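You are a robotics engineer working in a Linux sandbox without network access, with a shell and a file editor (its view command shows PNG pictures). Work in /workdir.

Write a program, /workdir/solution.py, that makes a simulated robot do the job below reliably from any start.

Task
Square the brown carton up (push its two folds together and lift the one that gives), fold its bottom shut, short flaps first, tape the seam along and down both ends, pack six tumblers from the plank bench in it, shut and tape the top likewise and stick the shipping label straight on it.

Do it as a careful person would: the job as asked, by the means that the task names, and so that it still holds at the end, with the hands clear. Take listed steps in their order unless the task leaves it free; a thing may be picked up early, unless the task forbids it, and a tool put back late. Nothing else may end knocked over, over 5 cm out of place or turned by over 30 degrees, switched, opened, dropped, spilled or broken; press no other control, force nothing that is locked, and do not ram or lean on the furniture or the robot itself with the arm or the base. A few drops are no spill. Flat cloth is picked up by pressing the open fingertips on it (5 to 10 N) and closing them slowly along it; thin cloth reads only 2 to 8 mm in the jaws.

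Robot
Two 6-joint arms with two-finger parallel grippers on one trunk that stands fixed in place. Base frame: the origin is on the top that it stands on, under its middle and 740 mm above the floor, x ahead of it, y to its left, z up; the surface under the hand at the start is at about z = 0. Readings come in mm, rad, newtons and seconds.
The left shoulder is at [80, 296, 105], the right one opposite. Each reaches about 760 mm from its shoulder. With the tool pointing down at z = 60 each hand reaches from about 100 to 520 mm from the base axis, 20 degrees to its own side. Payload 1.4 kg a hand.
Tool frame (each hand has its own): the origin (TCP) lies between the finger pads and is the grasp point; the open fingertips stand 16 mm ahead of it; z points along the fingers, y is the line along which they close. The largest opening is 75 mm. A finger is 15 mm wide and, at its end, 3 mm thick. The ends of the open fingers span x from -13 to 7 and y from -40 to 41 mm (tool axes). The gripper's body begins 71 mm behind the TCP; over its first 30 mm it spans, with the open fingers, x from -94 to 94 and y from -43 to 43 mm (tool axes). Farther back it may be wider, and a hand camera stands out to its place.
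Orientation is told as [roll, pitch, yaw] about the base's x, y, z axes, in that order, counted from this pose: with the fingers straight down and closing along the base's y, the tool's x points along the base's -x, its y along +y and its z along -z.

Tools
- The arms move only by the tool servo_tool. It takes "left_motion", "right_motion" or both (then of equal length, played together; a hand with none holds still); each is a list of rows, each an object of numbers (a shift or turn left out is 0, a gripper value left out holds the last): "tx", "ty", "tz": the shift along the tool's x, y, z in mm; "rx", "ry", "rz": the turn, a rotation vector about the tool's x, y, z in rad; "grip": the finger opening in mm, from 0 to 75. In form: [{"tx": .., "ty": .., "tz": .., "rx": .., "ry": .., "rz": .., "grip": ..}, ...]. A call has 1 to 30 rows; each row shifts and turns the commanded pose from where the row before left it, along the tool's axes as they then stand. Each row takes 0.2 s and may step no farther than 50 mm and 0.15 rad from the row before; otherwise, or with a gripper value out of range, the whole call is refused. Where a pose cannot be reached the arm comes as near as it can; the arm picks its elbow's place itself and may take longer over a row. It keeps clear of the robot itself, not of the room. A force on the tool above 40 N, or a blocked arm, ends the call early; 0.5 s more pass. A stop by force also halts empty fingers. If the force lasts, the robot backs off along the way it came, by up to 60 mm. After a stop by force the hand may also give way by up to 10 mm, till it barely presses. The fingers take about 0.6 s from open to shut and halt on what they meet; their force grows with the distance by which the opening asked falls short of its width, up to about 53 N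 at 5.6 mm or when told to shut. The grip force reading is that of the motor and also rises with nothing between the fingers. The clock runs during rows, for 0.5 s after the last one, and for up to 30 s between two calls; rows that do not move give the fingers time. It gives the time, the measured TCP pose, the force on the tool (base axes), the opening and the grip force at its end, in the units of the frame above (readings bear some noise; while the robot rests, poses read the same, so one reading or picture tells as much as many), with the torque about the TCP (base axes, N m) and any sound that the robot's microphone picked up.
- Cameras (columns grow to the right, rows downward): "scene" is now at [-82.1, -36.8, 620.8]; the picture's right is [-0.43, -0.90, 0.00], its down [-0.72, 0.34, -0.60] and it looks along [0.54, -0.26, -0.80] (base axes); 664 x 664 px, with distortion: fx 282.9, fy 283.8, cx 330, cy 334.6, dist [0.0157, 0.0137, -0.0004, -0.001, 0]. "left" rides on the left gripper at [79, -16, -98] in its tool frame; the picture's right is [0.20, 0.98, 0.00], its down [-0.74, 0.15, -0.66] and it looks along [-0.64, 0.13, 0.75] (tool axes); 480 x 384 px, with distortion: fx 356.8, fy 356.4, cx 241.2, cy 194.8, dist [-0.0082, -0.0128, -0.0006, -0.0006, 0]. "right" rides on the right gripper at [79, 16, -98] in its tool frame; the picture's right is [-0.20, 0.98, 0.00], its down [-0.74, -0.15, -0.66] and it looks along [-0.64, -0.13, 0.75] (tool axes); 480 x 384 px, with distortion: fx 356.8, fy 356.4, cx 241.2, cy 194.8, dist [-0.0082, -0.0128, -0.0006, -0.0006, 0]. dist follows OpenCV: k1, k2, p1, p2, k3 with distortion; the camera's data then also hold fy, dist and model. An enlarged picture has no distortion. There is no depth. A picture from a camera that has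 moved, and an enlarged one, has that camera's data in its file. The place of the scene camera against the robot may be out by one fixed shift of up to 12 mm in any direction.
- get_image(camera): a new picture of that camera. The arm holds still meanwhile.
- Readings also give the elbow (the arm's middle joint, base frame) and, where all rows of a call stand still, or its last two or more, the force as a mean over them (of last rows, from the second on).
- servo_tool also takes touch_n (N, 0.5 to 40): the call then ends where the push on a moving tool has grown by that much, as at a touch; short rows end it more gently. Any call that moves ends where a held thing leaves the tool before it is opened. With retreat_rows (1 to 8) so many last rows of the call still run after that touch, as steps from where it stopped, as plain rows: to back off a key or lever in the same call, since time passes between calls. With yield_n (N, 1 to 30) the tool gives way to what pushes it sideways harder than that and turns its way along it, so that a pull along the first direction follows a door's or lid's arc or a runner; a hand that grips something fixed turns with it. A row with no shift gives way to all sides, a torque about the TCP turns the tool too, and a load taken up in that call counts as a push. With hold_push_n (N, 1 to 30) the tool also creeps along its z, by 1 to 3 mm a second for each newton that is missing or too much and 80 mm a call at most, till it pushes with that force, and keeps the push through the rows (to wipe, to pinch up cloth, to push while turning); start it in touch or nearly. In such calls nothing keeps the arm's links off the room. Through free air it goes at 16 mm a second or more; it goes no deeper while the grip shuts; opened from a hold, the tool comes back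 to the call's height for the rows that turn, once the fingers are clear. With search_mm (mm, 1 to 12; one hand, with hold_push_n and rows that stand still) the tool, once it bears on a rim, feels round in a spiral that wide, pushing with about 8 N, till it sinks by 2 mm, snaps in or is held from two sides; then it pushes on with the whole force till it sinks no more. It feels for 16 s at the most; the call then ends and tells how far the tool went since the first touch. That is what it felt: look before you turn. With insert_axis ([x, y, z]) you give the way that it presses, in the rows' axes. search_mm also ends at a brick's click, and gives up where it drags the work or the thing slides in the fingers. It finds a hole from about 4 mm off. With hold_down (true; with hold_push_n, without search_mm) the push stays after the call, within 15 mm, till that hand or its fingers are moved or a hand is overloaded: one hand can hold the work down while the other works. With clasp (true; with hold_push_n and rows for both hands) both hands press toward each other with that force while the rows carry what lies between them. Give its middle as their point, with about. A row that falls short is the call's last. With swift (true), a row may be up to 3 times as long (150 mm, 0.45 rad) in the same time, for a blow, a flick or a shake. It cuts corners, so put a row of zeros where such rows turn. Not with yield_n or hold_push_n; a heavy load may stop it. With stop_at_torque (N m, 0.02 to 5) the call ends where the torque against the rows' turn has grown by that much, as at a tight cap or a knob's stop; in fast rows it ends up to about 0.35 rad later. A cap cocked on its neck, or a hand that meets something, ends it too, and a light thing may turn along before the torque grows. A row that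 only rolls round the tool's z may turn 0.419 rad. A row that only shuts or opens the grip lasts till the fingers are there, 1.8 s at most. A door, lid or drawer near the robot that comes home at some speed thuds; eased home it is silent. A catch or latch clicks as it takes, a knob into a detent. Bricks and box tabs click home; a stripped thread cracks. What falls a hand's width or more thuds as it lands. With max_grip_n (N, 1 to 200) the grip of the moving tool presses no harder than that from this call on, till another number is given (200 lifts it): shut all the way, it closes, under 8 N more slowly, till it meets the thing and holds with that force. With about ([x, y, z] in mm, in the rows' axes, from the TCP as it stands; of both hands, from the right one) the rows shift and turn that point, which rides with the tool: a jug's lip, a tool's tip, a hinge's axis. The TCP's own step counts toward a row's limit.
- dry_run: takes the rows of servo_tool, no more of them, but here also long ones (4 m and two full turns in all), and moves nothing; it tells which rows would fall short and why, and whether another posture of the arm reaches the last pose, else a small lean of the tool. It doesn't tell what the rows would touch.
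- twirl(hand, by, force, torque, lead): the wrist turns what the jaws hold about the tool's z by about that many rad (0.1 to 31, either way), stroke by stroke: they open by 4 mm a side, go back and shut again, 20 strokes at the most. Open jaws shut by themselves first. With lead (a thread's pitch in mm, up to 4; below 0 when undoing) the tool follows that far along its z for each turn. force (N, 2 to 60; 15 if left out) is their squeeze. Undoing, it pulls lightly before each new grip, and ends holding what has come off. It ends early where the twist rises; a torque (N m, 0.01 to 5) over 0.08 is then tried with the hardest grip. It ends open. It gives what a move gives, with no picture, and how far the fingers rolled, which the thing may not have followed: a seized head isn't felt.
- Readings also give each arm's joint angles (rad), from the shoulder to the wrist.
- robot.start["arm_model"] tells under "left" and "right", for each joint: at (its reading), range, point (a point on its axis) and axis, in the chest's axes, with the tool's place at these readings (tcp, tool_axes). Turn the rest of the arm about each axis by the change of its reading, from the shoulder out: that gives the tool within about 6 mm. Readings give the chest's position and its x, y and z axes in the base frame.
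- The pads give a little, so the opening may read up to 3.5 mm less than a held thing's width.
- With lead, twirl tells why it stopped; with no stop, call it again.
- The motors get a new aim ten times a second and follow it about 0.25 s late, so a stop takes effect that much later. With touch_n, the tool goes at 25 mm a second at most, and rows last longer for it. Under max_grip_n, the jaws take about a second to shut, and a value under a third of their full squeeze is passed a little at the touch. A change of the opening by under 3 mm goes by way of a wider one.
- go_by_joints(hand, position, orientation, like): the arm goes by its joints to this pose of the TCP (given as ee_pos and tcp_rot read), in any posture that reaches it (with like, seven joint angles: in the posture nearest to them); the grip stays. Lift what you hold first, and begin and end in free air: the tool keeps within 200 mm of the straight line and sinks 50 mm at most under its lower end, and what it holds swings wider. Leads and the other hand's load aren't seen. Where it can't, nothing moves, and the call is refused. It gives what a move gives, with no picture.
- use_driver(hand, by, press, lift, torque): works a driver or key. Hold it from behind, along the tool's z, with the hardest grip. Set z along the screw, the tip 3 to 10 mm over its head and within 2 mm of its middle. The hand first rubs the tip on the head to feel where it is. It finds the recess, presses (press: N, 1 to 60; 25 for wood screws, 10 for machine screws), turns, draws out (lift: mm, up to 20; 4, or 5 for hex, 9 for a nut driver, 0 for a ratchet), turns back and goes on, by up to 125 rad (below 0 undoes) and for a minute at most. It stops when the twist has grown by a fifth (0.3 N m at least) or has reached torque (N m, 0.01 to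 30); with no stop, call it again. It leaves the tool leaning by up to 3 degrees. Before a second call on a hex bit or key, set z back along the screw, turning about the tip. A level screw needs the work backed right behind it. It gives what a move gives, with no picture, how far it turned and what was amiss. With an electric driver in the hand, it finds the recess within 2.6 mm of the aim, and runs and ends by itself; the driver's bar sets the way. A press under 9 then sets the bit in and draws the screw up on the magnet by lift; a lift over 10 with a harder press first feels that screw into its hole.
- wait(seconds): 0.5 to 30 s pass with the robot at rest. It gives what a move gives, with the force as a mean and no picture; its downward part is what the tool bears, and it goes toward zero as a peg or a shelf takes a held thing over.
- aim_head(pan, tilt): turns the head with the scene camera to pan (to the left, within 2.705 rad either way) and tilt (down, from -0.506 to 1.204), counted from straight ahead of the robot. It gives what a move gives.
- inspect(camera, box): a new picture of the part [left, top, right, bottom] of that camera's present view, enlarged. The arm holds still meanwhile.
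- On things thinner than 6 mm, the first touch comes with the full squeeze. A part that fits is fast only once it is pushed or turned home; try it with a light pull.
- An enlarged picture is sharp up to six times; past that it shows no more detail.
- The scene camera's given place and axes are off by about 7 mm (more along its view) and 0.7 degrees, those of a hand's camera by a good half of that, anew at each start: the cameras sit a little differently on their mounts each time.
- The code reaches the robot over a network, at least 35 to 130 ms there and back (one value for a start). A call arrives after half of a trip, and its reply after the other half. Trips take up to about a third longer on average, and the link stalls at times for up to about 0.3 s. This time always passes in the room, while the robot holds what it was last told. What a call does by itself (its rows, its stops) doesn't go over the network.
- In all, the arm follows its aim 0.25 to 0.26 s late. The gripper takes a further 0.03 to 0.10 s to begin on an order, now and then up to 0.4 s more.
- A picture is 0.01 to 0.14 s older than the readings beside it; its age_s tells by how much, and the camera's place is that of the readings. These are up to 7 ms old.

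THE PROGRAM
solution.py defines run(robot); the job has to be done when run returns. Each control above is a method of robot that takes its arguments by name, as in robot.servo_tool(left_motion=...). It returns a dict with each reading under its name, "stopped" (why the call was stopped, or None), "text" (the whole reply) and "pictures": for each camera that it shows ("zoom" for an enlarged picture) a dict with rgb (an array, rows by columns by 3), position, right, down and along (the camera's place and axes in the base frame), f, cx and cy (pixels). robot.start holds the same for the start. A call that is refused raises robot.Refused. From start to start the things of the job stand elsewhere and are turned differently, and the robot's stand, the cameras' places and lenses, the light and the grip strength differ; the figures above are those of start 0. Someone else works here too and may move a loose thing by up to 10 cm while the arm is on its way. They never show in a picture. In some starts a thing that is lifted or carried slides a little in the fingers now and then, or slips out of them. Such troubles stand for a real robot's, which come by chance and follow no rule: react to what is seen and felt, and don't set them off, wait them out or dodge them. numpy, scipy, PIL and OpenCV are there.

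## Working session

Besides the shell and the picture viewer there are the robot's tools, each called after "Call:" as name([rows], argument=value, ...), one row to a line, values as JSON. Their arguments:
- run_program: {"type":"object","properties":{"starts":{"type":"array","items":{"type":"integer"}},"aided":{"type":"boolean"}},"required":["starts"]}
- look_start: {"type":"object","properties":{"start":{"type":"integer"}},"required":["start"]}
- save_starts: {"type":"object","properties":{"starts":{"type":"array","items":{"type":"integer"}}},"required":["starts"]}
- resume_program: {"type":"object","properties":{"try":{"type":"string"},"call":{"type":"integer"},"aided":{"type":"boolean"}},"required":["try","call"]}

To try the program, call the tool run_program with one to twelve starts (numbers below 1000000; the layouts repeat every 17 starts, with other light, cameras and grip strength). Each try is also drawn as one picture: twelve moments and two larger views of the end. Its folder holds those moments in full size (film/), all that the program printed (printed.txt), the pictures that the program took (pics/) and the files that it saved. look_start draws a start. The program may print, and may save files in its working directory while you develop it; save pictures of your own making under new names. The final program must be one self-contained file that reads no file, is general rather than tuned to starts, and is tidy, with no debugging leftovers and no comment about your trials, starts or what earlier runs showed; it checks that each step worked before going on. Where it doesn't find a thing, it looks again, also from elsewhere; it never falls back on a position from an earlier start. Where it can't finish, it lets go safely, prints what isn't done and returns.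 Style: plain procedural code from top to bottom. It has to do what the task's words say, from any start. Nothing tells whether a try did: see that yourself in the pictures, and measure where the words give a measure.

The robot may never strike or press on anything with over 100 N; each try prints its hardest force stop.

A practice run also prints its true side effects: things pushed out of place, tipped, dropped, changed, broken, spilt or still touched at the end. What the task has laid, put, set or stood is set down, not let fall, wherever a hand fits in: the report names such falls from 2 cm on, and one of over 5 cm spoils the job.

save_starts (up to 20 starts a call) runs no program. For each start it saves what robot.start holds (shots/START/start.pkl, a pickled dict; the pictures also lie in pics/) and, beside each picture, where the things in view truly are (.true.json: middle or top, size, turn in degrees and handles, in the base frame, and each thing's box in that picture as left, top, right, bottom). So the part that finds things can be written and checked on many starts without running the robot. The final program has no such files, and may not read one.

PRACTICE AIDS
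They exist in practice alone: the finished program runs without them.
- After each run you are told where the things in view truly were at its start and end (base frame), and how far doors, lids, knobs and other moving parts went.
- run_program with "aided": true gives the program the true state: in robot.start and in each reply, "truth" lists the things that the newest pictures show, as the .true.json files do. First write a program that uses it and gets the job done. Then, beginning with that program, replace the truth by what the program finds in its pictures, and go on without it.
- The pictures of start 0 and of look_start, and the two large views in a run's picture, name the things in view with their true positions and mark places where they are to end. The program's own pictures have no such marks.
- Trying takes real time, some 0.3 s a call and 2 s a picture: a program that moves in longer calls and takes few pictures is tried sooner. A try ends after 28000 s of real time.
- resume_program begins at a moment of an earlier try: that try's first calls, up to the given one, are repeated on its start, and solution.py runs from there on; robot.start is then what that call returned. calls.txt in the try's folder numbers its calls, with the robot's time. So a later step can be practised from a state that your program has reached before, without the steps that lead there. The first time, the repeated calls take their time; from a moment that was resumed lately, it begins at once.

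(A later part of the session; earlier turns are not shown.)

View /workdir/v/a.png

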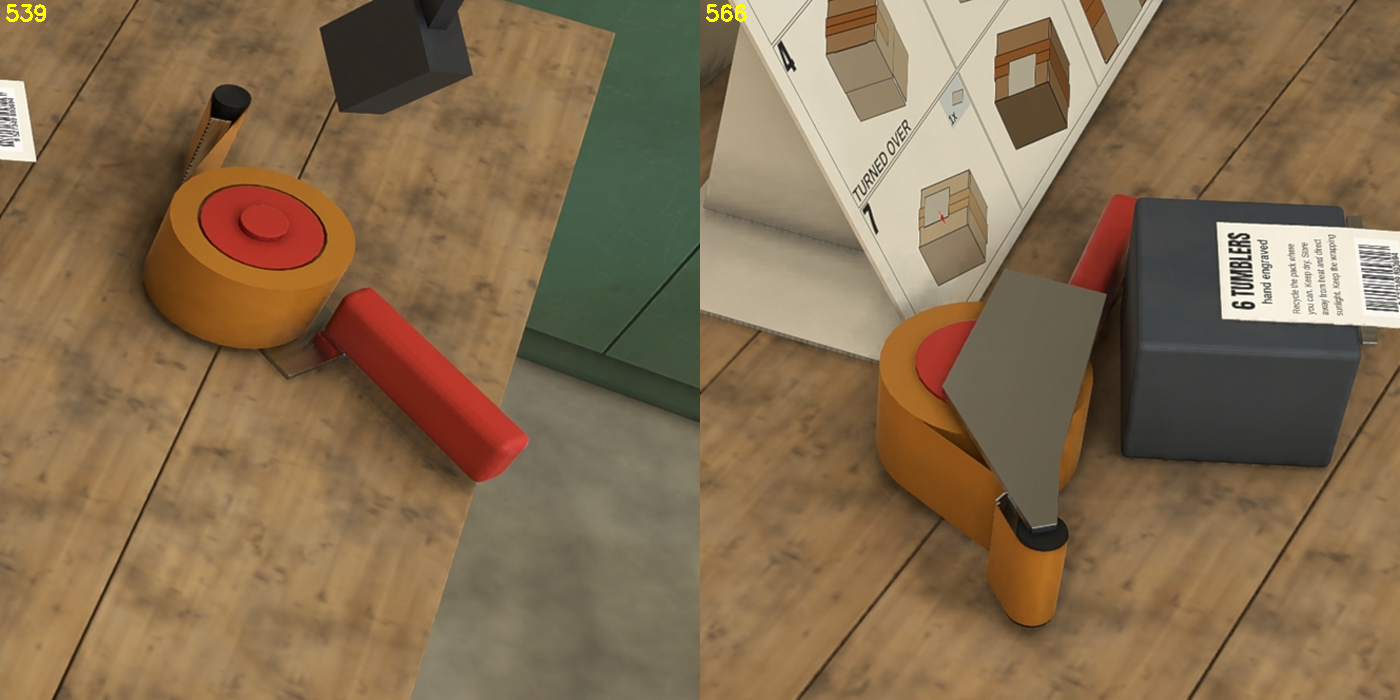

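```bash
cd /workdir && ls src && wc -l src/* && cat src/z_job.py
```

```text
a_kin.py
b_move.py
b_room.py
c_cam.py
d_cal.py
e_see.py
e_see2.py
f_look.py
g_shift.py
h_tumbler.py
i_turn.py
j_flaps.py
k_tape.py
l_label.py
z_job.py
   161 src/a_kin.py
   259 src/b_move.py
   179 src/b_room.py
   110 src/c_cam.py
    90 src/d_cal.py
   382 src/e_see.py
    85 src/e_see2.py
   216 src/f_look.py
   171 src/g_shift.py
   268 src/h_tumbler.py
   162 src/i_turn.py
   110 src/j_flaps.py
   363 src/k_tape.py
   165 src/l_label.py
   282 src/z_job.py
  3003 total


# ---------------------------------------------------------------- the job, step by step
# Each step starts from what it sees, so that it can be taken up again after a mishap.

def make_room():
    """Moves the tumblers and, if it must be, the label feeder out of the way of the carton and the hands."""
    gather_tumblers()
    label, berth = STATE['label'], feeder_berth()
    zones = WORK_ZONE + gun_lane()
    if berth is not label:
        zones += [solid(T, (-50, 110), (-190, 190), (-75, 100)) for T in frames_along([label, berth], 40)]
    note_label(berth)
    zones += [solid(T, (-180, 180), (-125, 125), (0, 100)) for T in flat_route()]
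    note_label(label)
    clear_tumblers(zones)
    if berth is not label:
        slide_feeder(berth, confirm_label)
        see_label()
    gather_tumblers()
    clear_tumblers(zones)


def fetch_carton():
    for tried in range(6):
        distance, angle = apart(STATE['carton'], SQUARING_SITE)
        if distance < 14 and angle < 0.08 + 0.02 * tried:
            return
        spots = [(x, y, 13) for y in (0, 30, -30) for x in (-60, 0, -100, 60)]
        margin, way = drag_poses(flat_route(), spots)
        print('drag', round(distance), round(np.degrees(angle)), 'margin', margin)  # DEV
        if margin < 0:
            break
        drag(way)
        note_carton(SQUARING_SITE, FLAT)
        park('right')
        see_carton()
    raise Trouble('the flat carton cannot be brought between the arms')


def square_up():
    if STATE['shape'] is FLAT:
        fetch_carton()
        flat = STATE['carton']
        square_carton()
        note_carton(flat @ place(-70, 0, 0), TUBE)
        park('right')
        if see_carton((STATE['carton'], TUBE), (flat, FLAT)) is FLAT:
            raise Trouble('the carton has not opened')


def tip_over(before, after, site, turn, half):
    """Rolls the carton from one shape into the next, unless it has that already."""
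    if STATE['shape'] is before:
        bring_carton(site, 14)
        start = STATE['carton']
        goal = pose(site[:3, 3], start[:3, :3])
        roll_over(start @ place(0, 0, turn), half, goal)
        if see_carton((goal, after), (start, before)) is before:
            raise Trouble('the carton has not turned over')


def stand_bottom_up():
    tip_over(TUBE, STANDING, STANDING_SITE, 90, 104)


def fold_bottom_short_flaps():
    bring_carton(STANDING_SITE, 14)
    fold_flap_pair(STATE['carton'] @ place(0, 0, 90), 102, 158, (52, 30), 0, 20, 138)
    see_carton((STATE['carton'], HALF_FOLDED), (STATE['carton'], STANDING))
    if min(see_flaps(0, 1)) < 66:
        raise Trouble('a short bottom flap has not stayed down')


def fold_bottom_long_flaps():
    if apart(STATE['carton'], SITE)[1] > 0.6:
        turn_by_flap(SITE)
        see_carton()
    bring_carton(SITE)
    fold_flap_pair(STATE['carton'], 72, 162, (57, 57), 0.45, 0, 90)
    see_carton((STATE['carton'], BOTTOM_FOLDED), (STATE['carton'], HALF_FOLDED))
    if min(see_flaps(2, 3)) < 35:
        raise Trouble('a long bottom flap has not stayed down')


def tape_shut(shut, depth, fold_again):
    if STATE['shape'] is not shut and min(see_flaps(2, 3)) < 46:
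        fold_again()
    bring_carton(SITE)
    loose = STATE['shape']
    take_gun()
    whole = tape_seam(shut, depth)
    park('left')
    put_gun_down()
    park('right')
    if see_carton((STATE['carton'], shut), (STATE['carton'], loose)) is not shut or not tape_shows() or not whole:
        raise Trouble('the tape does not run unbroken along the seam and down both ends')


def tape_bottom():
    tape_shut(BOTTOM_TAPED, 52, fold_bottom_long_flaps)


def turn_upright():
    tip_over(BOTTOM_TAPED, ON_END, SITE, 0, 74)
    tip_over(ON_END, UPRIGHT, SITE, 0, 74)
    bring_carton(SITE)
    park('left', 'right')


def pack():
    gather_tumblers()
    for _ in range(20):
        if len(STATE['packed']) == 6:
            return
        pack_next()
    raise Trouble('not all tumblers are packed')


def fold_top_short_flaps():
    bring_carton(SITE)
    angles = (0, 0) if STATE['shape'] is UPRIGHT else see_flaps(0, 1)
    carton = crease_top_short_flaps([h for h, angle in zip(('left', 'right'), angles) if angle < 52])
    see_carton((carton, TOP_CREASED), (carton, UPRIGHT))
    if min(see_flaps(0, 1)) < 52:
        raise Trouble('a short top flap has not stayed down')


def fold_top():
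    bring_carton(SITE, 14)
    uncovered = max(see_flaps(2, 3)) < 35
    if uncovered:
        hold_top_short_flaps()
    fold_top_long_flaps(uncovered)
    note_carton(STATE['carton'], TOP_FOLDED)
    park('left', 'right')
    see_carton((STATE['carton'], TOP_FOLDED), (STATE['carton'], TOP_CREASED))
    if min(see_flaps(2, 3)) < 38:
        raise Trouble('a long top flap has not stayed down')


def tape_top():
    tape_shut(TOP_TAPED, 41, fold_top)


def return_gun():
    """Slides the gun back to where it lay, rather a little short of it than beyond."""
    def back(leeway):
        distance = max(np.linalg.norm(apply(STATE['gun'], p) - apply(home, p)) for p in (0 * X, ROLL))
        print('gun from home', distance, np.degrees(apart(STATE['gun'], home)[1]))  # DEV
        return distance < 35 * leeway and apart(STATE['gun'], home)[1] < 0.35 * leeway

    home = STATE['homes']['gun']
    see_gun()
    for _ in range(7):
        if back(1) or not drag_gun(shifted(home, -15 * rz(bearing(home[:3, 3]))[:, 0])):
            break
    if not back(1.4):
        print('The tape gun lies a little short of its old place.')


def fetch_label():
    """Takes the label from the feeder, with the carton set where it can be laid."""
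    see_label()
    for _ in range(3):
        margin, site, spot, pick, way = label_plan()
        if site is STATE['carton']:
            break
        bring_carton(site)
    if margin < 0 or site is not STATE['carton']:
        raise Trouble('the hands have no room to bring the label to the carton')
    STATE['label spot'], STATE['label way'] = spot, (site, *way)
    pick_label(pick, *way[:2])


def stick_label():
    label = label_on_carton() if 'label spot' in STATE else None
    if label is None:
        if 'label spot' not in STATE or label_in(turn_head(0)) is not None:
            fetch_label()
        site, hand, grip, *poses = STATE['label way']
        lay_label(hand, grip, *([STATE['carton'] @ inverse(site) @ T for T in way] for way in poses))
        label = label_on_carton()
    if label is not None:
        smooth_label(label)
        label = label_on_carton()
    if label is None:
        raise Trouble('the label does not lie on the carton')
    if abs(np.sin(yaw_of(inverse(STATE['carton']) @ label))) > 0.14:
        print('The label is not quite straight.')


def return_feeder():
    label, home = STATE['label'], STATE['homes']['label']
    distance = apart(label, home)[0]
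    if distance > 38:
        goal = between(label, home, 1 - 20 / distance)
        outline = apply(goal, FEEDER_OUTLINE[:-4])
        here, options = STATE['carton'], []
        for site in [here] + LABEL_SITES:
            carrying = np.inf if site is here else carrying_room(site)
            note_carton(site, TOP_TAPED)
            options.append((min(carrying, solid_distance(outline, STATE['solids']['carton']).min() - 5, feeder_clasp(goal)[0], 5), site))
            note_carton(here, TOP_TAPED)
        bring_carton(max(options, key=lambda option: option[0])[1], 14)
        slide_feeder(goal, lambda: None)


def withdraw():
    """Sets down what the hands hold and takes them clear."""
    stopped = STATE['reading'].get('stopped')
    for hand in SIDE:
        name, spot, _ = STATE['holding'].get(hand, (None, None, None))
        if name and name != 'label' and (gap(hand) < 10 or 'left the tool' in str(stopped)):
            let_go(hand, 62)
            name, STATE['one is lost'] = None, True
        if name is None and gap(hand) < 10:
            set_grip(hand, 20)
        STATE['command'][hand] = read_pose(hand)
        STATE['astray'].add(hand)
        if np.abs(true_joints(hand, aim(hand)) - PARKED).max() > 0.2:
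            move(step=15, **{hand: max((raised(hand, aim(hand), up) for up in (60, 30, 0)), key=lambda T: reach_margin(hand, T) > 0)})
        realign(hand)
    for hand, (name, spot, _) in list(STATE['holding'].items()):
        if OTHER[hand] not in STATE['holding']:
            park(OTHER[hand])
        if name == 'gun':
            put_gun_down()
        elif name != 'label':
            put_tumbler(hand, spot)
    park('left', 'right')


def look_again():
    """After a mishap: where the carton and the loose things are now."""
    if 'homes' in STATE:
        if STATE['shape'] is FLAT:
            note_carton(search('carton', flat_carton_in), FLAT)
        else:
            see_carton()
        if 'label spot' not in STATE:
            see_label()


STEPS = [(calibrate, 'calibrating the arms'), (survey, 'finding the things'), (make_room, 'making room'),
         (square_up, 'squaring the carton up'), (stand_bottom_up, 'standing it bottom up'),
         (fold_bottom_short_flaps, 'folding the short bottom flaps'), (fold_bottom_long_flaps, 'folding the long bottom flaps'),
         (tape_bottom, 'taping the bottom'), (turn_upright, 'turning the carton upright'), (pack, 'packing the tumblers'),
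         (fold_top_short_flaps, 'folding the short top flaps'), (fold_top, 'folding the long top flaps'),
         (tape_top, 'taping the top'), (return_gun, 'putting the tape gun back'), (stick_label, 'sticking the label on'),
         (return_feeder, 'putting the label feeder back')]


def see_through(step, words):
    """Does a step, and takes it up again a few times where it goes wrong. Tells whether it got done."""
    for tried in range(6):
        try:
            if tried:
                withdraw()
                look_again()
            step()
            return True
        except (Trouble, STATE['robot'].Refused) as trouble:
            print('While %s: %s' % (words, trouble))
            DEV_TROUBLE(step, tried)  # DEV
    return False


def run(robot):
    begin(robot)
    undone = []
    for k, (step, words) in enumerate(STEPS):
        if not see_through(step, words):
            try:
                withdraw()
            except (Trouble, robot.Refused) as trouble:
                print('The hands are not clear: %s' % trouble)
            undone.append(words)
            if step not in (return_gun, stick_label):
                undone += [words for _, words in STEPS[k + 1:]]
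                break
    print('Not done: %s.' % ', '.join(undone) if undone else 'The carton is packed, taped and labelled.')
```

```bash
cd /workdir && cat src/k_tape.py
```

```text
# ---------------------------------------------------------------- taping

PALM, PALM_PUSH = vec(7, 0, 10), 13.0
GUN_GRIP = pose((25, 0, -2), np.diag([1.0, -1, -1]) @ ry(0.17))
GUN_OUTLINE = np.vstack([ring_of(radius, centre + z * Z, count) for z in (-26, 26)
                         for centre, radius, count in ((ROLL, ROLL_RADIUS, 10), (ROLLER, 12, 4), (vec(219, -9, 0), 3, 1))]
                        + [(u, 0, z) for u in (-64, 0) for z in (-16, 16)])
GUN_PARTS, GUN_OPENING, GUN_WEIGHT, GUN_BALANCE = ('gun', 'handle'), 48, 3.6, vec(105, 10, 0)


def gun_grasp_room(gun):
    grasp = gun @ GUN_GRIP
    return roomiest('right', [[grasp, raised('right', grasp, 100)]], GUN_OPENING, GUN_PARTS)[0]


def confirm_gun():
    """Finds the gun's handle in the right hand's camera, close to where it was."""
    gun = STATE['gun']
    seen, _ = fit_gun(view := look('right'), gun)
    values, inside = sample(view, apply(seen, level_grid(-50, 45, -5, 5, 4, 14)), red_parts(view).astype(np.float32))
    red = values[inside].mean() if inside.any() else 0
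    offset = apply(inverse(gun) @ seen, GUN_GRIP[:3, 3]) - GUN_GRIP[:3, 3]
    print('confirm gun', round(red, 2), offset.round(1), np.degrees(apart(seen, gun)[1]).round(1))  # DEV
    if red < 0.5 or np.linalg.norm(offset) > 14 or apart(seen, gun)[1] > 0.1:
        raise Trouble('the tape gun has been moved')
    return shifted(gun, gun[:3, :3] @ offset)


def gun_dragged(gun, spot, shift):
    """Where the gun ends when one spot of it is taken along by that shift: it swings till its friction trails."""
    friction = GUN_BALANCE + 17 * X * (shift @ rz(bearing(gun[:3, 3]))[:, 0] < 0)
    for _ in range(10):
        swung = 1.4e-4 * np.cross(gun[:3, :3] @ (spot - friction), shift / 10)[2]
        gun = shifted(gun @ pose(spot, rz(swung)) @ pose(-spot), shift / 10)
    return gun


def tip_drag(spots, _):
    """Poses for the shut fingertips on these spots, as steep as the reach allows: their pads grip only when steep."""
    way = []
    for spot in spots:
        poses = (fingers_at(spot, leaning(bearing(spot), tilt), DRAG_TIP) for tilt in np.arange(0.3, 0.76, 0.05))
        way.append(next((T for T in poses if reach_margin('right', T) > 0.07 and true_joints('right', T)[2] > 0.7), None))
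        if way[-1] is None:
            return None
    return [raised('right', way[0], 50), *way, raised('right', way[-1], 50)], 0, DRAG_TIP


def edge_drag(spots, short):
    """Poses for the hand on its side, which reaches farther: the upper finger's pad on these spots, that short of the
    roll's middle, the lower finger before the roll."""
    before = max(31, 63 - short)
    point = vec(1.5, np.hypot(before, 39) / 2, 16)
    way = [fingers_at(spot, leaning(bearing(spot), np.arctan2(39, before)) @ rz(np.pi / 2), point) for spot in spots]
    if all(reach_margin('right', T) > 0.025 for T in way):
        ends = [shifted(way[k], rz(bearing(spots[k])) @ (-24, 0, 27)) for k in (0, -1)]
        return [ends[0], *way, ends[1]], 2 * point[1], point
    return None


def touch_gun(way, point):
    """Sets a point of the hand lightly on the gun, and gives how much higher than expected that reads."""
    move(step=10, right=[between(way[1], way[0], 0.3), pushing('right', way[1], -3 * Z, point)])
    return apply(where('right'), point)[2] - apply(way[1], point)[2]


def slide_gun(way, opening, point):
    """Presses a point of the hand on the gun and takes it along, in one go that begins and ends with a light touch. Near
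    the edge of the roll, the hand's camera first checks where it has come down."""
    travel({'right': opening}, right=way[0])
    level = touch_gun(way, point)
    if opening:
        seen, share = fit_gun(look('right'), shifted(STATE['gun'], level * Z))
        off = (apply(seen @ inverse(STATE['gun']) @ way[1], point) - apply(where('right'), point)) * [1, 1, 0]
        print('   landed', off.round(), round(share, 2), round(level))  # DEV
        if share > 0.3 and 5 < np.linalg.norm(off) < 30:
            way = [shifted(T, off) for T in way]
            level = touch_gun(way, point)
    level = np.clip(level, -12, 10) * Z
    stretch = [shifted(T, level) for T in way[1:-1] + way[-2:-1]]
    pull = BENCH_FRICTION * (8 + GUN_WEIGHT) * unit(apply(stretch[-1], point) - apply(stretch[0], point))
    forces = [-8 * Z] + [pull - 8 * Z] * len(stretch) + [-3 * Z]
    move(step=30, right=[pushing('right', T, force, point) for T, force in zip([stretch[0], *stretch, stretch[-1]], forces)])
    print('   slid', level[2].round(), (apply(where('right'), point) - apply(stretch[-1], point)).round())  # DEV
    move(step=15, right=[between(way[-2], way[-1], 0.25), way[-1]])


def drag_gun(goal):
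    """Slides the gun a stretch toward the goal, pressing on that spot of its roll which lets it swing the right way.
    Tells whether there was a way to get it closer."""
    def miss(T):
        return np.linalg.norm(apply(T, GUN_BALANCE) - apply(goal, GUN_BALANCE)) + 150 * apart(T, goal)[1]

    gun, options = STATE['gun'], []
    outward = rz(bearing(apply(gun, ROLL)) - yaw_of(gun))
    holds = [(tip_drag, off, (np.linalg.norm(off - 6 * X) / 15) ** 4) for off in patch(-30, 30, -30, 30, 6) if off @ off < 900]
    holds += [(edge_drag, vec(-short, side, 0), 12 + short / 2 + abs(side) / 2) for short in (10, 20, 31, 37) for side in range(-20, 16, 5)]
    for length, (poses, off, risk) in itertools.product((160, 130, 100, 70, 40), holds):
        spot = ROLL + outward @ off + 26 * Z
        shift = apply(goal, spot) - apply(gun, spot)
        shift *= min(1, length / np.linalg.norm(shift))
        end = gun_dragged(gun, spot, shift)
        if miss(end) < miss(gun) - 12 and (poses is tip_drag or length <= 130):
            spots = np.linspace(apply(gun, spot), apply(end, spot), 2 + int(np.linalg.norm(shift) / 25))
            options.append((miss(end) + risk, poses, spots, -off[0], end))
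    boxes = [box for name, box in STATE['solids'].items() if name not in GUN_PARTS]
    for _, poses, spots, short, end in sorted(options, key=lambda option: option[0]):
        plan = poses(spots, short)
        if (plan and roomiest('right', [plan[0]], plan[1], GUN_PARTS)[0] > 2
                and sweep_room(frames_along([gun, end], 60), GUN_OUTLINE, boxes) > 10):
            print('drag gun', poses.__name__, (outward.T @ (apply(inverse(gun), spots[0]) - ROLL)).round(), (spots[-1] - spots[0]).round(), end[:2, 3].round(), np.degrees(yaw_of(end)).round())  # DEV
            slide_gun(*plan)
            note_gun(end)
            see_gun()
            return True
    return False


def gun_berth():
    """The nearest place where the hand can grip the gun from above, and to which it has a free way."""
    def on_bench(T):
        grid, free = STATE['wood']
        return apart(T, STATE['homes']['gun'])[0] < 45 or free.ravel()[np.linalg.norm(grid - apply(T, 60 * X), axis=2).argmin()] > 60

    gun = STATE['gun']
    if gun_grasp_room(gun) > 17:
        return gun
    boxes = [box for name, box in STATE['solids'].items() if name not in GUN_PARTS] + WORK_ZONE
    goals = (shifted(gun, shift) @ place(0, 0, turn) for turn in (0, -15, 15, -30, 30) for shift in patch(-480, 60, -150, 480, 30))
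    goals = sorted((T for T in goals if 165 < base_distance('right', T[:3, 3]) < 410), key=lambda T: np.dot(apart(T, gun), (1, 150)))
    return next((T for T in goals if on_bench(T) and sweep_room(frames_along([gun, T], 60), GUN_OUTLINE, boxes) > 20
                 and gun_grasp_room(T) > 22), gun)


def gun_lane():
    """The part of the bench that the gun will be slid over, once the carton and the tumblers are gone from it."""
    solids = STATE['solids']
    STATE['solids'] = {name: box for name, box in solids.items() if name != 'carton' and name not in STATE['tumblers']}
    berth = gun_berth()
    STATE['solids'] = solids
    return [solid(T, (-64, 250), (-50, 100), (0, 100)) for T in frames_along([STATE['gun'], berth], 60) if berth is not STATE['gun']]


def draw_gun_near():
    """Slides the gun over the bench till the hand can grip it from above."""
    for _ in range(8):
        berth = gun_berth()
        print('gun goal', berth[:2, 3], np.degrees(yaw_of(berth)))  # DEV
        if berth is STATE['gun'] or not drag_gun(berth):
            break
    if gun_grasp_room(STATE['gun']) < 3:
        raise Trouble('the tape gun cannot be brought within reach')


def note_gun_grip(grip):
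    STATE['gun grip'] = grip
    STATE['held']['right'] = apply(inverse(grip), GUN_OUTLINE)
    STATE['load']['right'] = (GUN_WEIGHT, apply(inverse(grip), GUN_BALANCE))


def take_gun():
    see_gun()
    draw_gun_near()
    travel({'right': GUN_OPENING}, right=raised('right', STATE['gun'] @ GUN_GRIP, 80))
    gun = confirm_gun()
    grasp = gun @ GUN_GRIP
    move(step=15, right=shifted(grasp, 30 * Z))
    steer('right', grasp, within=2.5)
    if not 17 < set_grip('right', 0, max_grip_n=200) < 27:
        set_grip('right', GUN_OPENING)
        raise Trouble('the fingers have missed the tape gun')
    held = inverse(gun) @ where('right')
    STATE['holding']['right'] = ('gun', gun, None)
    note_gun_grip(pose((held[0, 3], 0, held[2, 3]), np.diag([1.0, -1, -1]) @ ry(np.arcsin(held[0, 2]))))
    for part in GUN_PARTS:
        del STATE['solids'][part]
    move(step=15, right=[shifted(grasp, 30 * Z), raised('right', grasp, 100)])


def put_gun_down():
    gun = STATE['holding']['right'][1]
    spot = gun @ STATE['gun grip']
    travel(right=raised('right', spot, 100))
    move(step=15, right=shifted(spot, 25 * Z))
    lead = steer('right', shifted(spot, 10 * Z), within=3)
    move(step=5, right=shifted(spot, lead - 4 * Z))
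    STATE['load']['right'] = (0, None)
    move(step=5, right=shifted(spot, lead))
    let_go('right', GUN_OPENING)
    note_gun(gun)
    move(step=20, right=[shifted(spot, 30 * Z), raised('right', spot, 80)])


def tape_end_in(view, gun):
    """How far along and across the gun the tape round its roller lies from where it should, and how surely."""
    sight = apply(inverse(gun), view['T'][:3, 3]) - ROLLER
    rim = ROLLER + 12 * unit(np.cross(Z, sight)) * np.sign(-sight[1])
    grid = level_grid(-60, 45, -70, 70, 0.5) @ rx(np.pi / 2).T
    shares = cv2.morphologyEx(tape_shares(view, apply(gun, rim + grid)), cv2.MORPH_OPEN, np.ones((5, 41)))
    shares = cv2.morphologyEx(shares, cv2.MORPH_CLOSE, np.ones((45, 1)))  # bridges the gloss on the roller
    tape = np.zeros((121, 129), np.float32)
    tape[36:], tape[60:, 16:-16], tape[36:60, 16:-16] = -1, 1, -1
    scores = cv2.filter2D(shares - 0.5, -1, tape / np.abs(tape).sum())
    return grid[scores > scores.max() - 0.005].mean(0), scores.max()


def let_gun_hang():
    """Eases the grip till the gun's weight has drawn it straight. The hand leans by the angle that friction still holds."""
    upright = aim('right')
    move(right=upright @ pose(R=ry(-0.45)))
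    for force in (28, 18, 12):
        set_grip('right', 0, max_grip_n=force)
        pause(1)
    set_grip('right', 0, max_grip_n=200)
    move(right=upright)


def true_up_gun():
    """Sees how the upright gun has slid and swung in the fingers, and allows for it."""
    grip = STATE['gun grip']
    for tried in range(3):
        if tried:
            let_gun_hang()
        gun = where('right') @ inverse(grip)
        (along, _, sideways), score = tape_end_in(look_at(corners(gun, (170, 290), (-44,), (-70, 70))), gun)
        print('gun along, sideways', along.round(1), sideways.round(1), score.round(2))  # DEV
        if score > 0.25 and abs(sideways) < 35:
            note_gun_grip(pose(grip[:3, 3] - along * X, ry(sideways / 190) @ grip[:3, :3]))
            if abs(along) < 30:
                return
            break
    raise Trouble('the tape gun is not in the hand as it should be')


def gun_pose(carton, along, z, slope):
    """The gun with its roller that far along the seam toward the robot, its handle raised by slope (degrees)."""
    c, s = np.cos(np.radians(slope)), np.sin(np.radians(slope))
    return carton @ fingers_at((-along, 0, z), np.array([[c, s, 0], [0, 0, -1], [-s, c, 0]]), ROLLER) @ STATE['gun grip']


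def palm_spot(top, spots, opening):
    """The roomiest of these (x, y, lean, yaw) for laying the left hand's fingers on the carton, straight edges down."""
    ways = ([STATE['carton'] @ on_wall(vec(x, y, top + 4), rz(yaw) @ -Y, 0 * Z, lean)] for x, y, lean, yaw in spots)
    margin, way = roomiest('left', ways, opening, ['carton'], extra=lambda T: pushing_room('left', T, -PALM_PUSH * Z, opening))
    print('palm', margin)  # DEV
    return way[0]


def hold_flaps_shut(top):
    """Lays the open left fingers across the seam, and gives that pose. The near finger comes down last, since its tip
    would butt against the edge of the right flap."""
    def press(down, z, back, roll):
        T = shifted(across, z * Z + back * sideways) @ pose(far_tip, rz(-roll)) @ pose(-far_tip)
        return pushing('left', T, -down * Z, PALM)

    forward, sideways, far_tip = STATE['carton'][:3, 0], STATE['carton'][:3, 1], vec(7, 25, 16)
    for y in (-22, -31, -16):
        across = palm_spot(top, [(-44, y, 0.1 if top > 130 else 0.17, -0.4)], 50)
        travel({'left': 50}, left=press(0, 75, 0, 0.3))
        confirm_carton()
        move(step=10, left=[press(*station) for station in (
            (1, 45, 0, 0.3), (1, 22, 7, 0.3), (1, 10, 9, 0.3), (4, 0, 9, 0.3), (7, 0, 9, 0.25), (7, 0, 9, 0))])
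        print('   palm at', tip_in(STATE['carton'], 'left').round() - top * Z)  # DEV
        lean_on('left', 2 * forward - PALM_PUSH * Z, PALM)
        print('   palm at', tip_in(STATE['carton'], 'left').round() - top * Z)  # DEV
        if apply(where('left'), TIP)[2] < top + 12:
            return shifted(across, 9 * sideways)
        move(step=12, left=[where('left'), press(0, 75, 0, 0.3)])
    raise Trouble('the flaps do not go down under the hand')


def tape_seam(shut, depth):
    """The left hand holds the flaps shut; the gun rolls up the far end, along the seam and down the near end, that deep
    on both. Tells whether it laid one unbroken strip and cut it off."""
    top, forward, sideways = shut['height'] + 47.5, STATE['carton'][:3, 0], STATE['carton'][:3, 1]
    offset = np.zeros(3)

    def roller():
        return apply(inverse(STATE['gun grip']), ROLLER)

    def reached():
        return tip_in(STATE['carton'], 'right', roller()) - top * Z

    def roll(*stations):
        """Each station: along, height over the top, slope, and the pushes toward the robot and down."""
        carton = STATE['carton'] @ pose(offset)
        move(step=7, turn=0.06, right=[pushing('right', gun_pose(carton, along, top + z, slope), -onward * forward - down * Z, roller())
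                                       for along, z, slope, onward, down in stations])
        offset[1] = np.clip(offset[1] - 0.6 * reached()[1], -15, 15)
        print('   roll', stations[-1], reached().round(), offset.round(), STATE['reading'].get('heard') or '')  # DEV
        return str(STATE['reading'].get('heard'))

    def roll_on_top(along, slope):
        heard = roll((along, 12, slope, 1, 5.3))
        if along + reached()[0] > 22:
            roll((-reached()[0], 45, slope, 0, 0), (-200, 45, 88, 0, 0))  # tears the tape off while the carton is held
            raise Trouble('the roller is caught')
        offset[0] = np.clip(offset[0] - 0.5 * (along + reached()[0]), -12, 12)
        offset[2] = np.clip(reached()[2] - 12, -12, 12)
        return heard

    def press(down, z=0):
        return pushing('left', shifted(beside, z * Z), -down * Z)

    across = hold_flaps_shut(top)
    view, bare = carton_view(STATE['carton'], shut, 20), shut | {'taped': False}
    carton, support, skew = fit_skewed(view, bare, fit_carton(view, bare, STATE['carton'], 16, 0.08)[0])
    DEV_CARTON(carton, [support, skew])  # DEV
    if support < 0.55:
        raise Trouble('the carton does not stand shut under the hand')
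    note_carton(carton, STATE['shape'], skew)
    STATE['solids']['carton'] = solid(carton, (-105, 105), (-75, 75), (0, top))
    beside = palm_spot(top, [(10, 55, lean, yaw) for yaw in (-0.5, -0.7, -0.3) for lean in (0.5, 0.65)], 10)
    travel(right=gun_pose(carton, -130, top + 40, 88))
    true_up_gun()
    for push in (5.5, 7.5, None):
        if push is None:
            roll((-130, 40, 88, 0, 0))
            raise Trouble('the tape does not take on the far end')
        roll((-130, -depth, 88, 0, 0))
        heard = roll((-116, -depth, 88, 0, 0), (-116, -depth, 88, 1.5, -0.5), (-116, -depth, 88, 3, -1), (-116, -depth, 88, push, -1))
        heard += roll((-116, -25, 88, push, -0.5))
        middle = roll((-116, -4, 88, push, -0.5))
        if 'rip' in heard + middle:
            break
        roll((-130, -4, 88, 0, 0))
    middle += roll((-116, -4, 88, 1.5, 0))
    offset[0] = np.clip(reached()[0] - 114, -6, 6)
    middle += roll((-116, 8, 88, 1.5, -1))
    for hop in (20, 28, 36):
        middle += roll((-112, hop, 88, 0.5, -1), (-94, hop, 88, 0, 0))
        if reached()[0] < 102:
            break
    middle += roll((-94, 12, 88, 0.5, 3)) + roll_on_top(-88, 88) + roll_on_top(-48, 88)
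    snap()  # DEV
    move(step=12, left=[pushing('left', across, -2 * Z, PALM), shifted(across, 20 * Z - 9 * sideways)])
    move(step=12, grips={'left': 10}, left=[press(0, 25), press(4), press(7)])
    lean_on('left', -PALM_PUSH * Z)
    for station in ((-10, 70), (35, 55), (70, 42), (92, 35)):
        middle += roll_on_top(*station)
    middle += roll((102, 12, 30, 1, 4.5), (112, 12, 30, 1, 1), (128, 8, 30, 0, 0))
    offset[[0, 2]] = 0, offset[2] / 2
    middle += roll((128, -15, 30, 0, 0))
    lean_on('left', -2 * forward - PALM_PUSH * Z)
    middle += roll((116, -15, 30, -3, 0.5), (116, -15, 30, -6, 0.7), (116, -27, 30, -6, 0.7))
    roll((116, -depth, 30, -6, 0.7))
    snap()  # DEV
    down = reached()[2] < 14 - depth
    cut = any('snap' in roll((116, -depth, slope, -4, 0)) for slope in (42, 52, 62))
    roll((135, -depth, 50, 0, 0), (145, 30, 55, 0, 0))
    move(step=15, left=[press(2), press(0, 60)])
    return down and cut and 'rip' in middle and 'snap' not in middle


def tape_shows():
    """Whether the last picture of the carton shows tape all along the seam and down the near end."""
    top = STATE['shape']['height'] + 48
    lines = ([(x, y, top) for x in range(-96, 97, 6) for y in (-12, 12)], [(-104, y, top - z) for z in range(6, 33, 4) for y in (-12, 12)])
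    shares = [tape_shares(STATE['carton view'], apply(STATE['carton'], [line])).mean() for line in lines]
    print('tape shows', shares)  # DEV
    return shares[0] > 0.9 and shares[1] > 0.8
```

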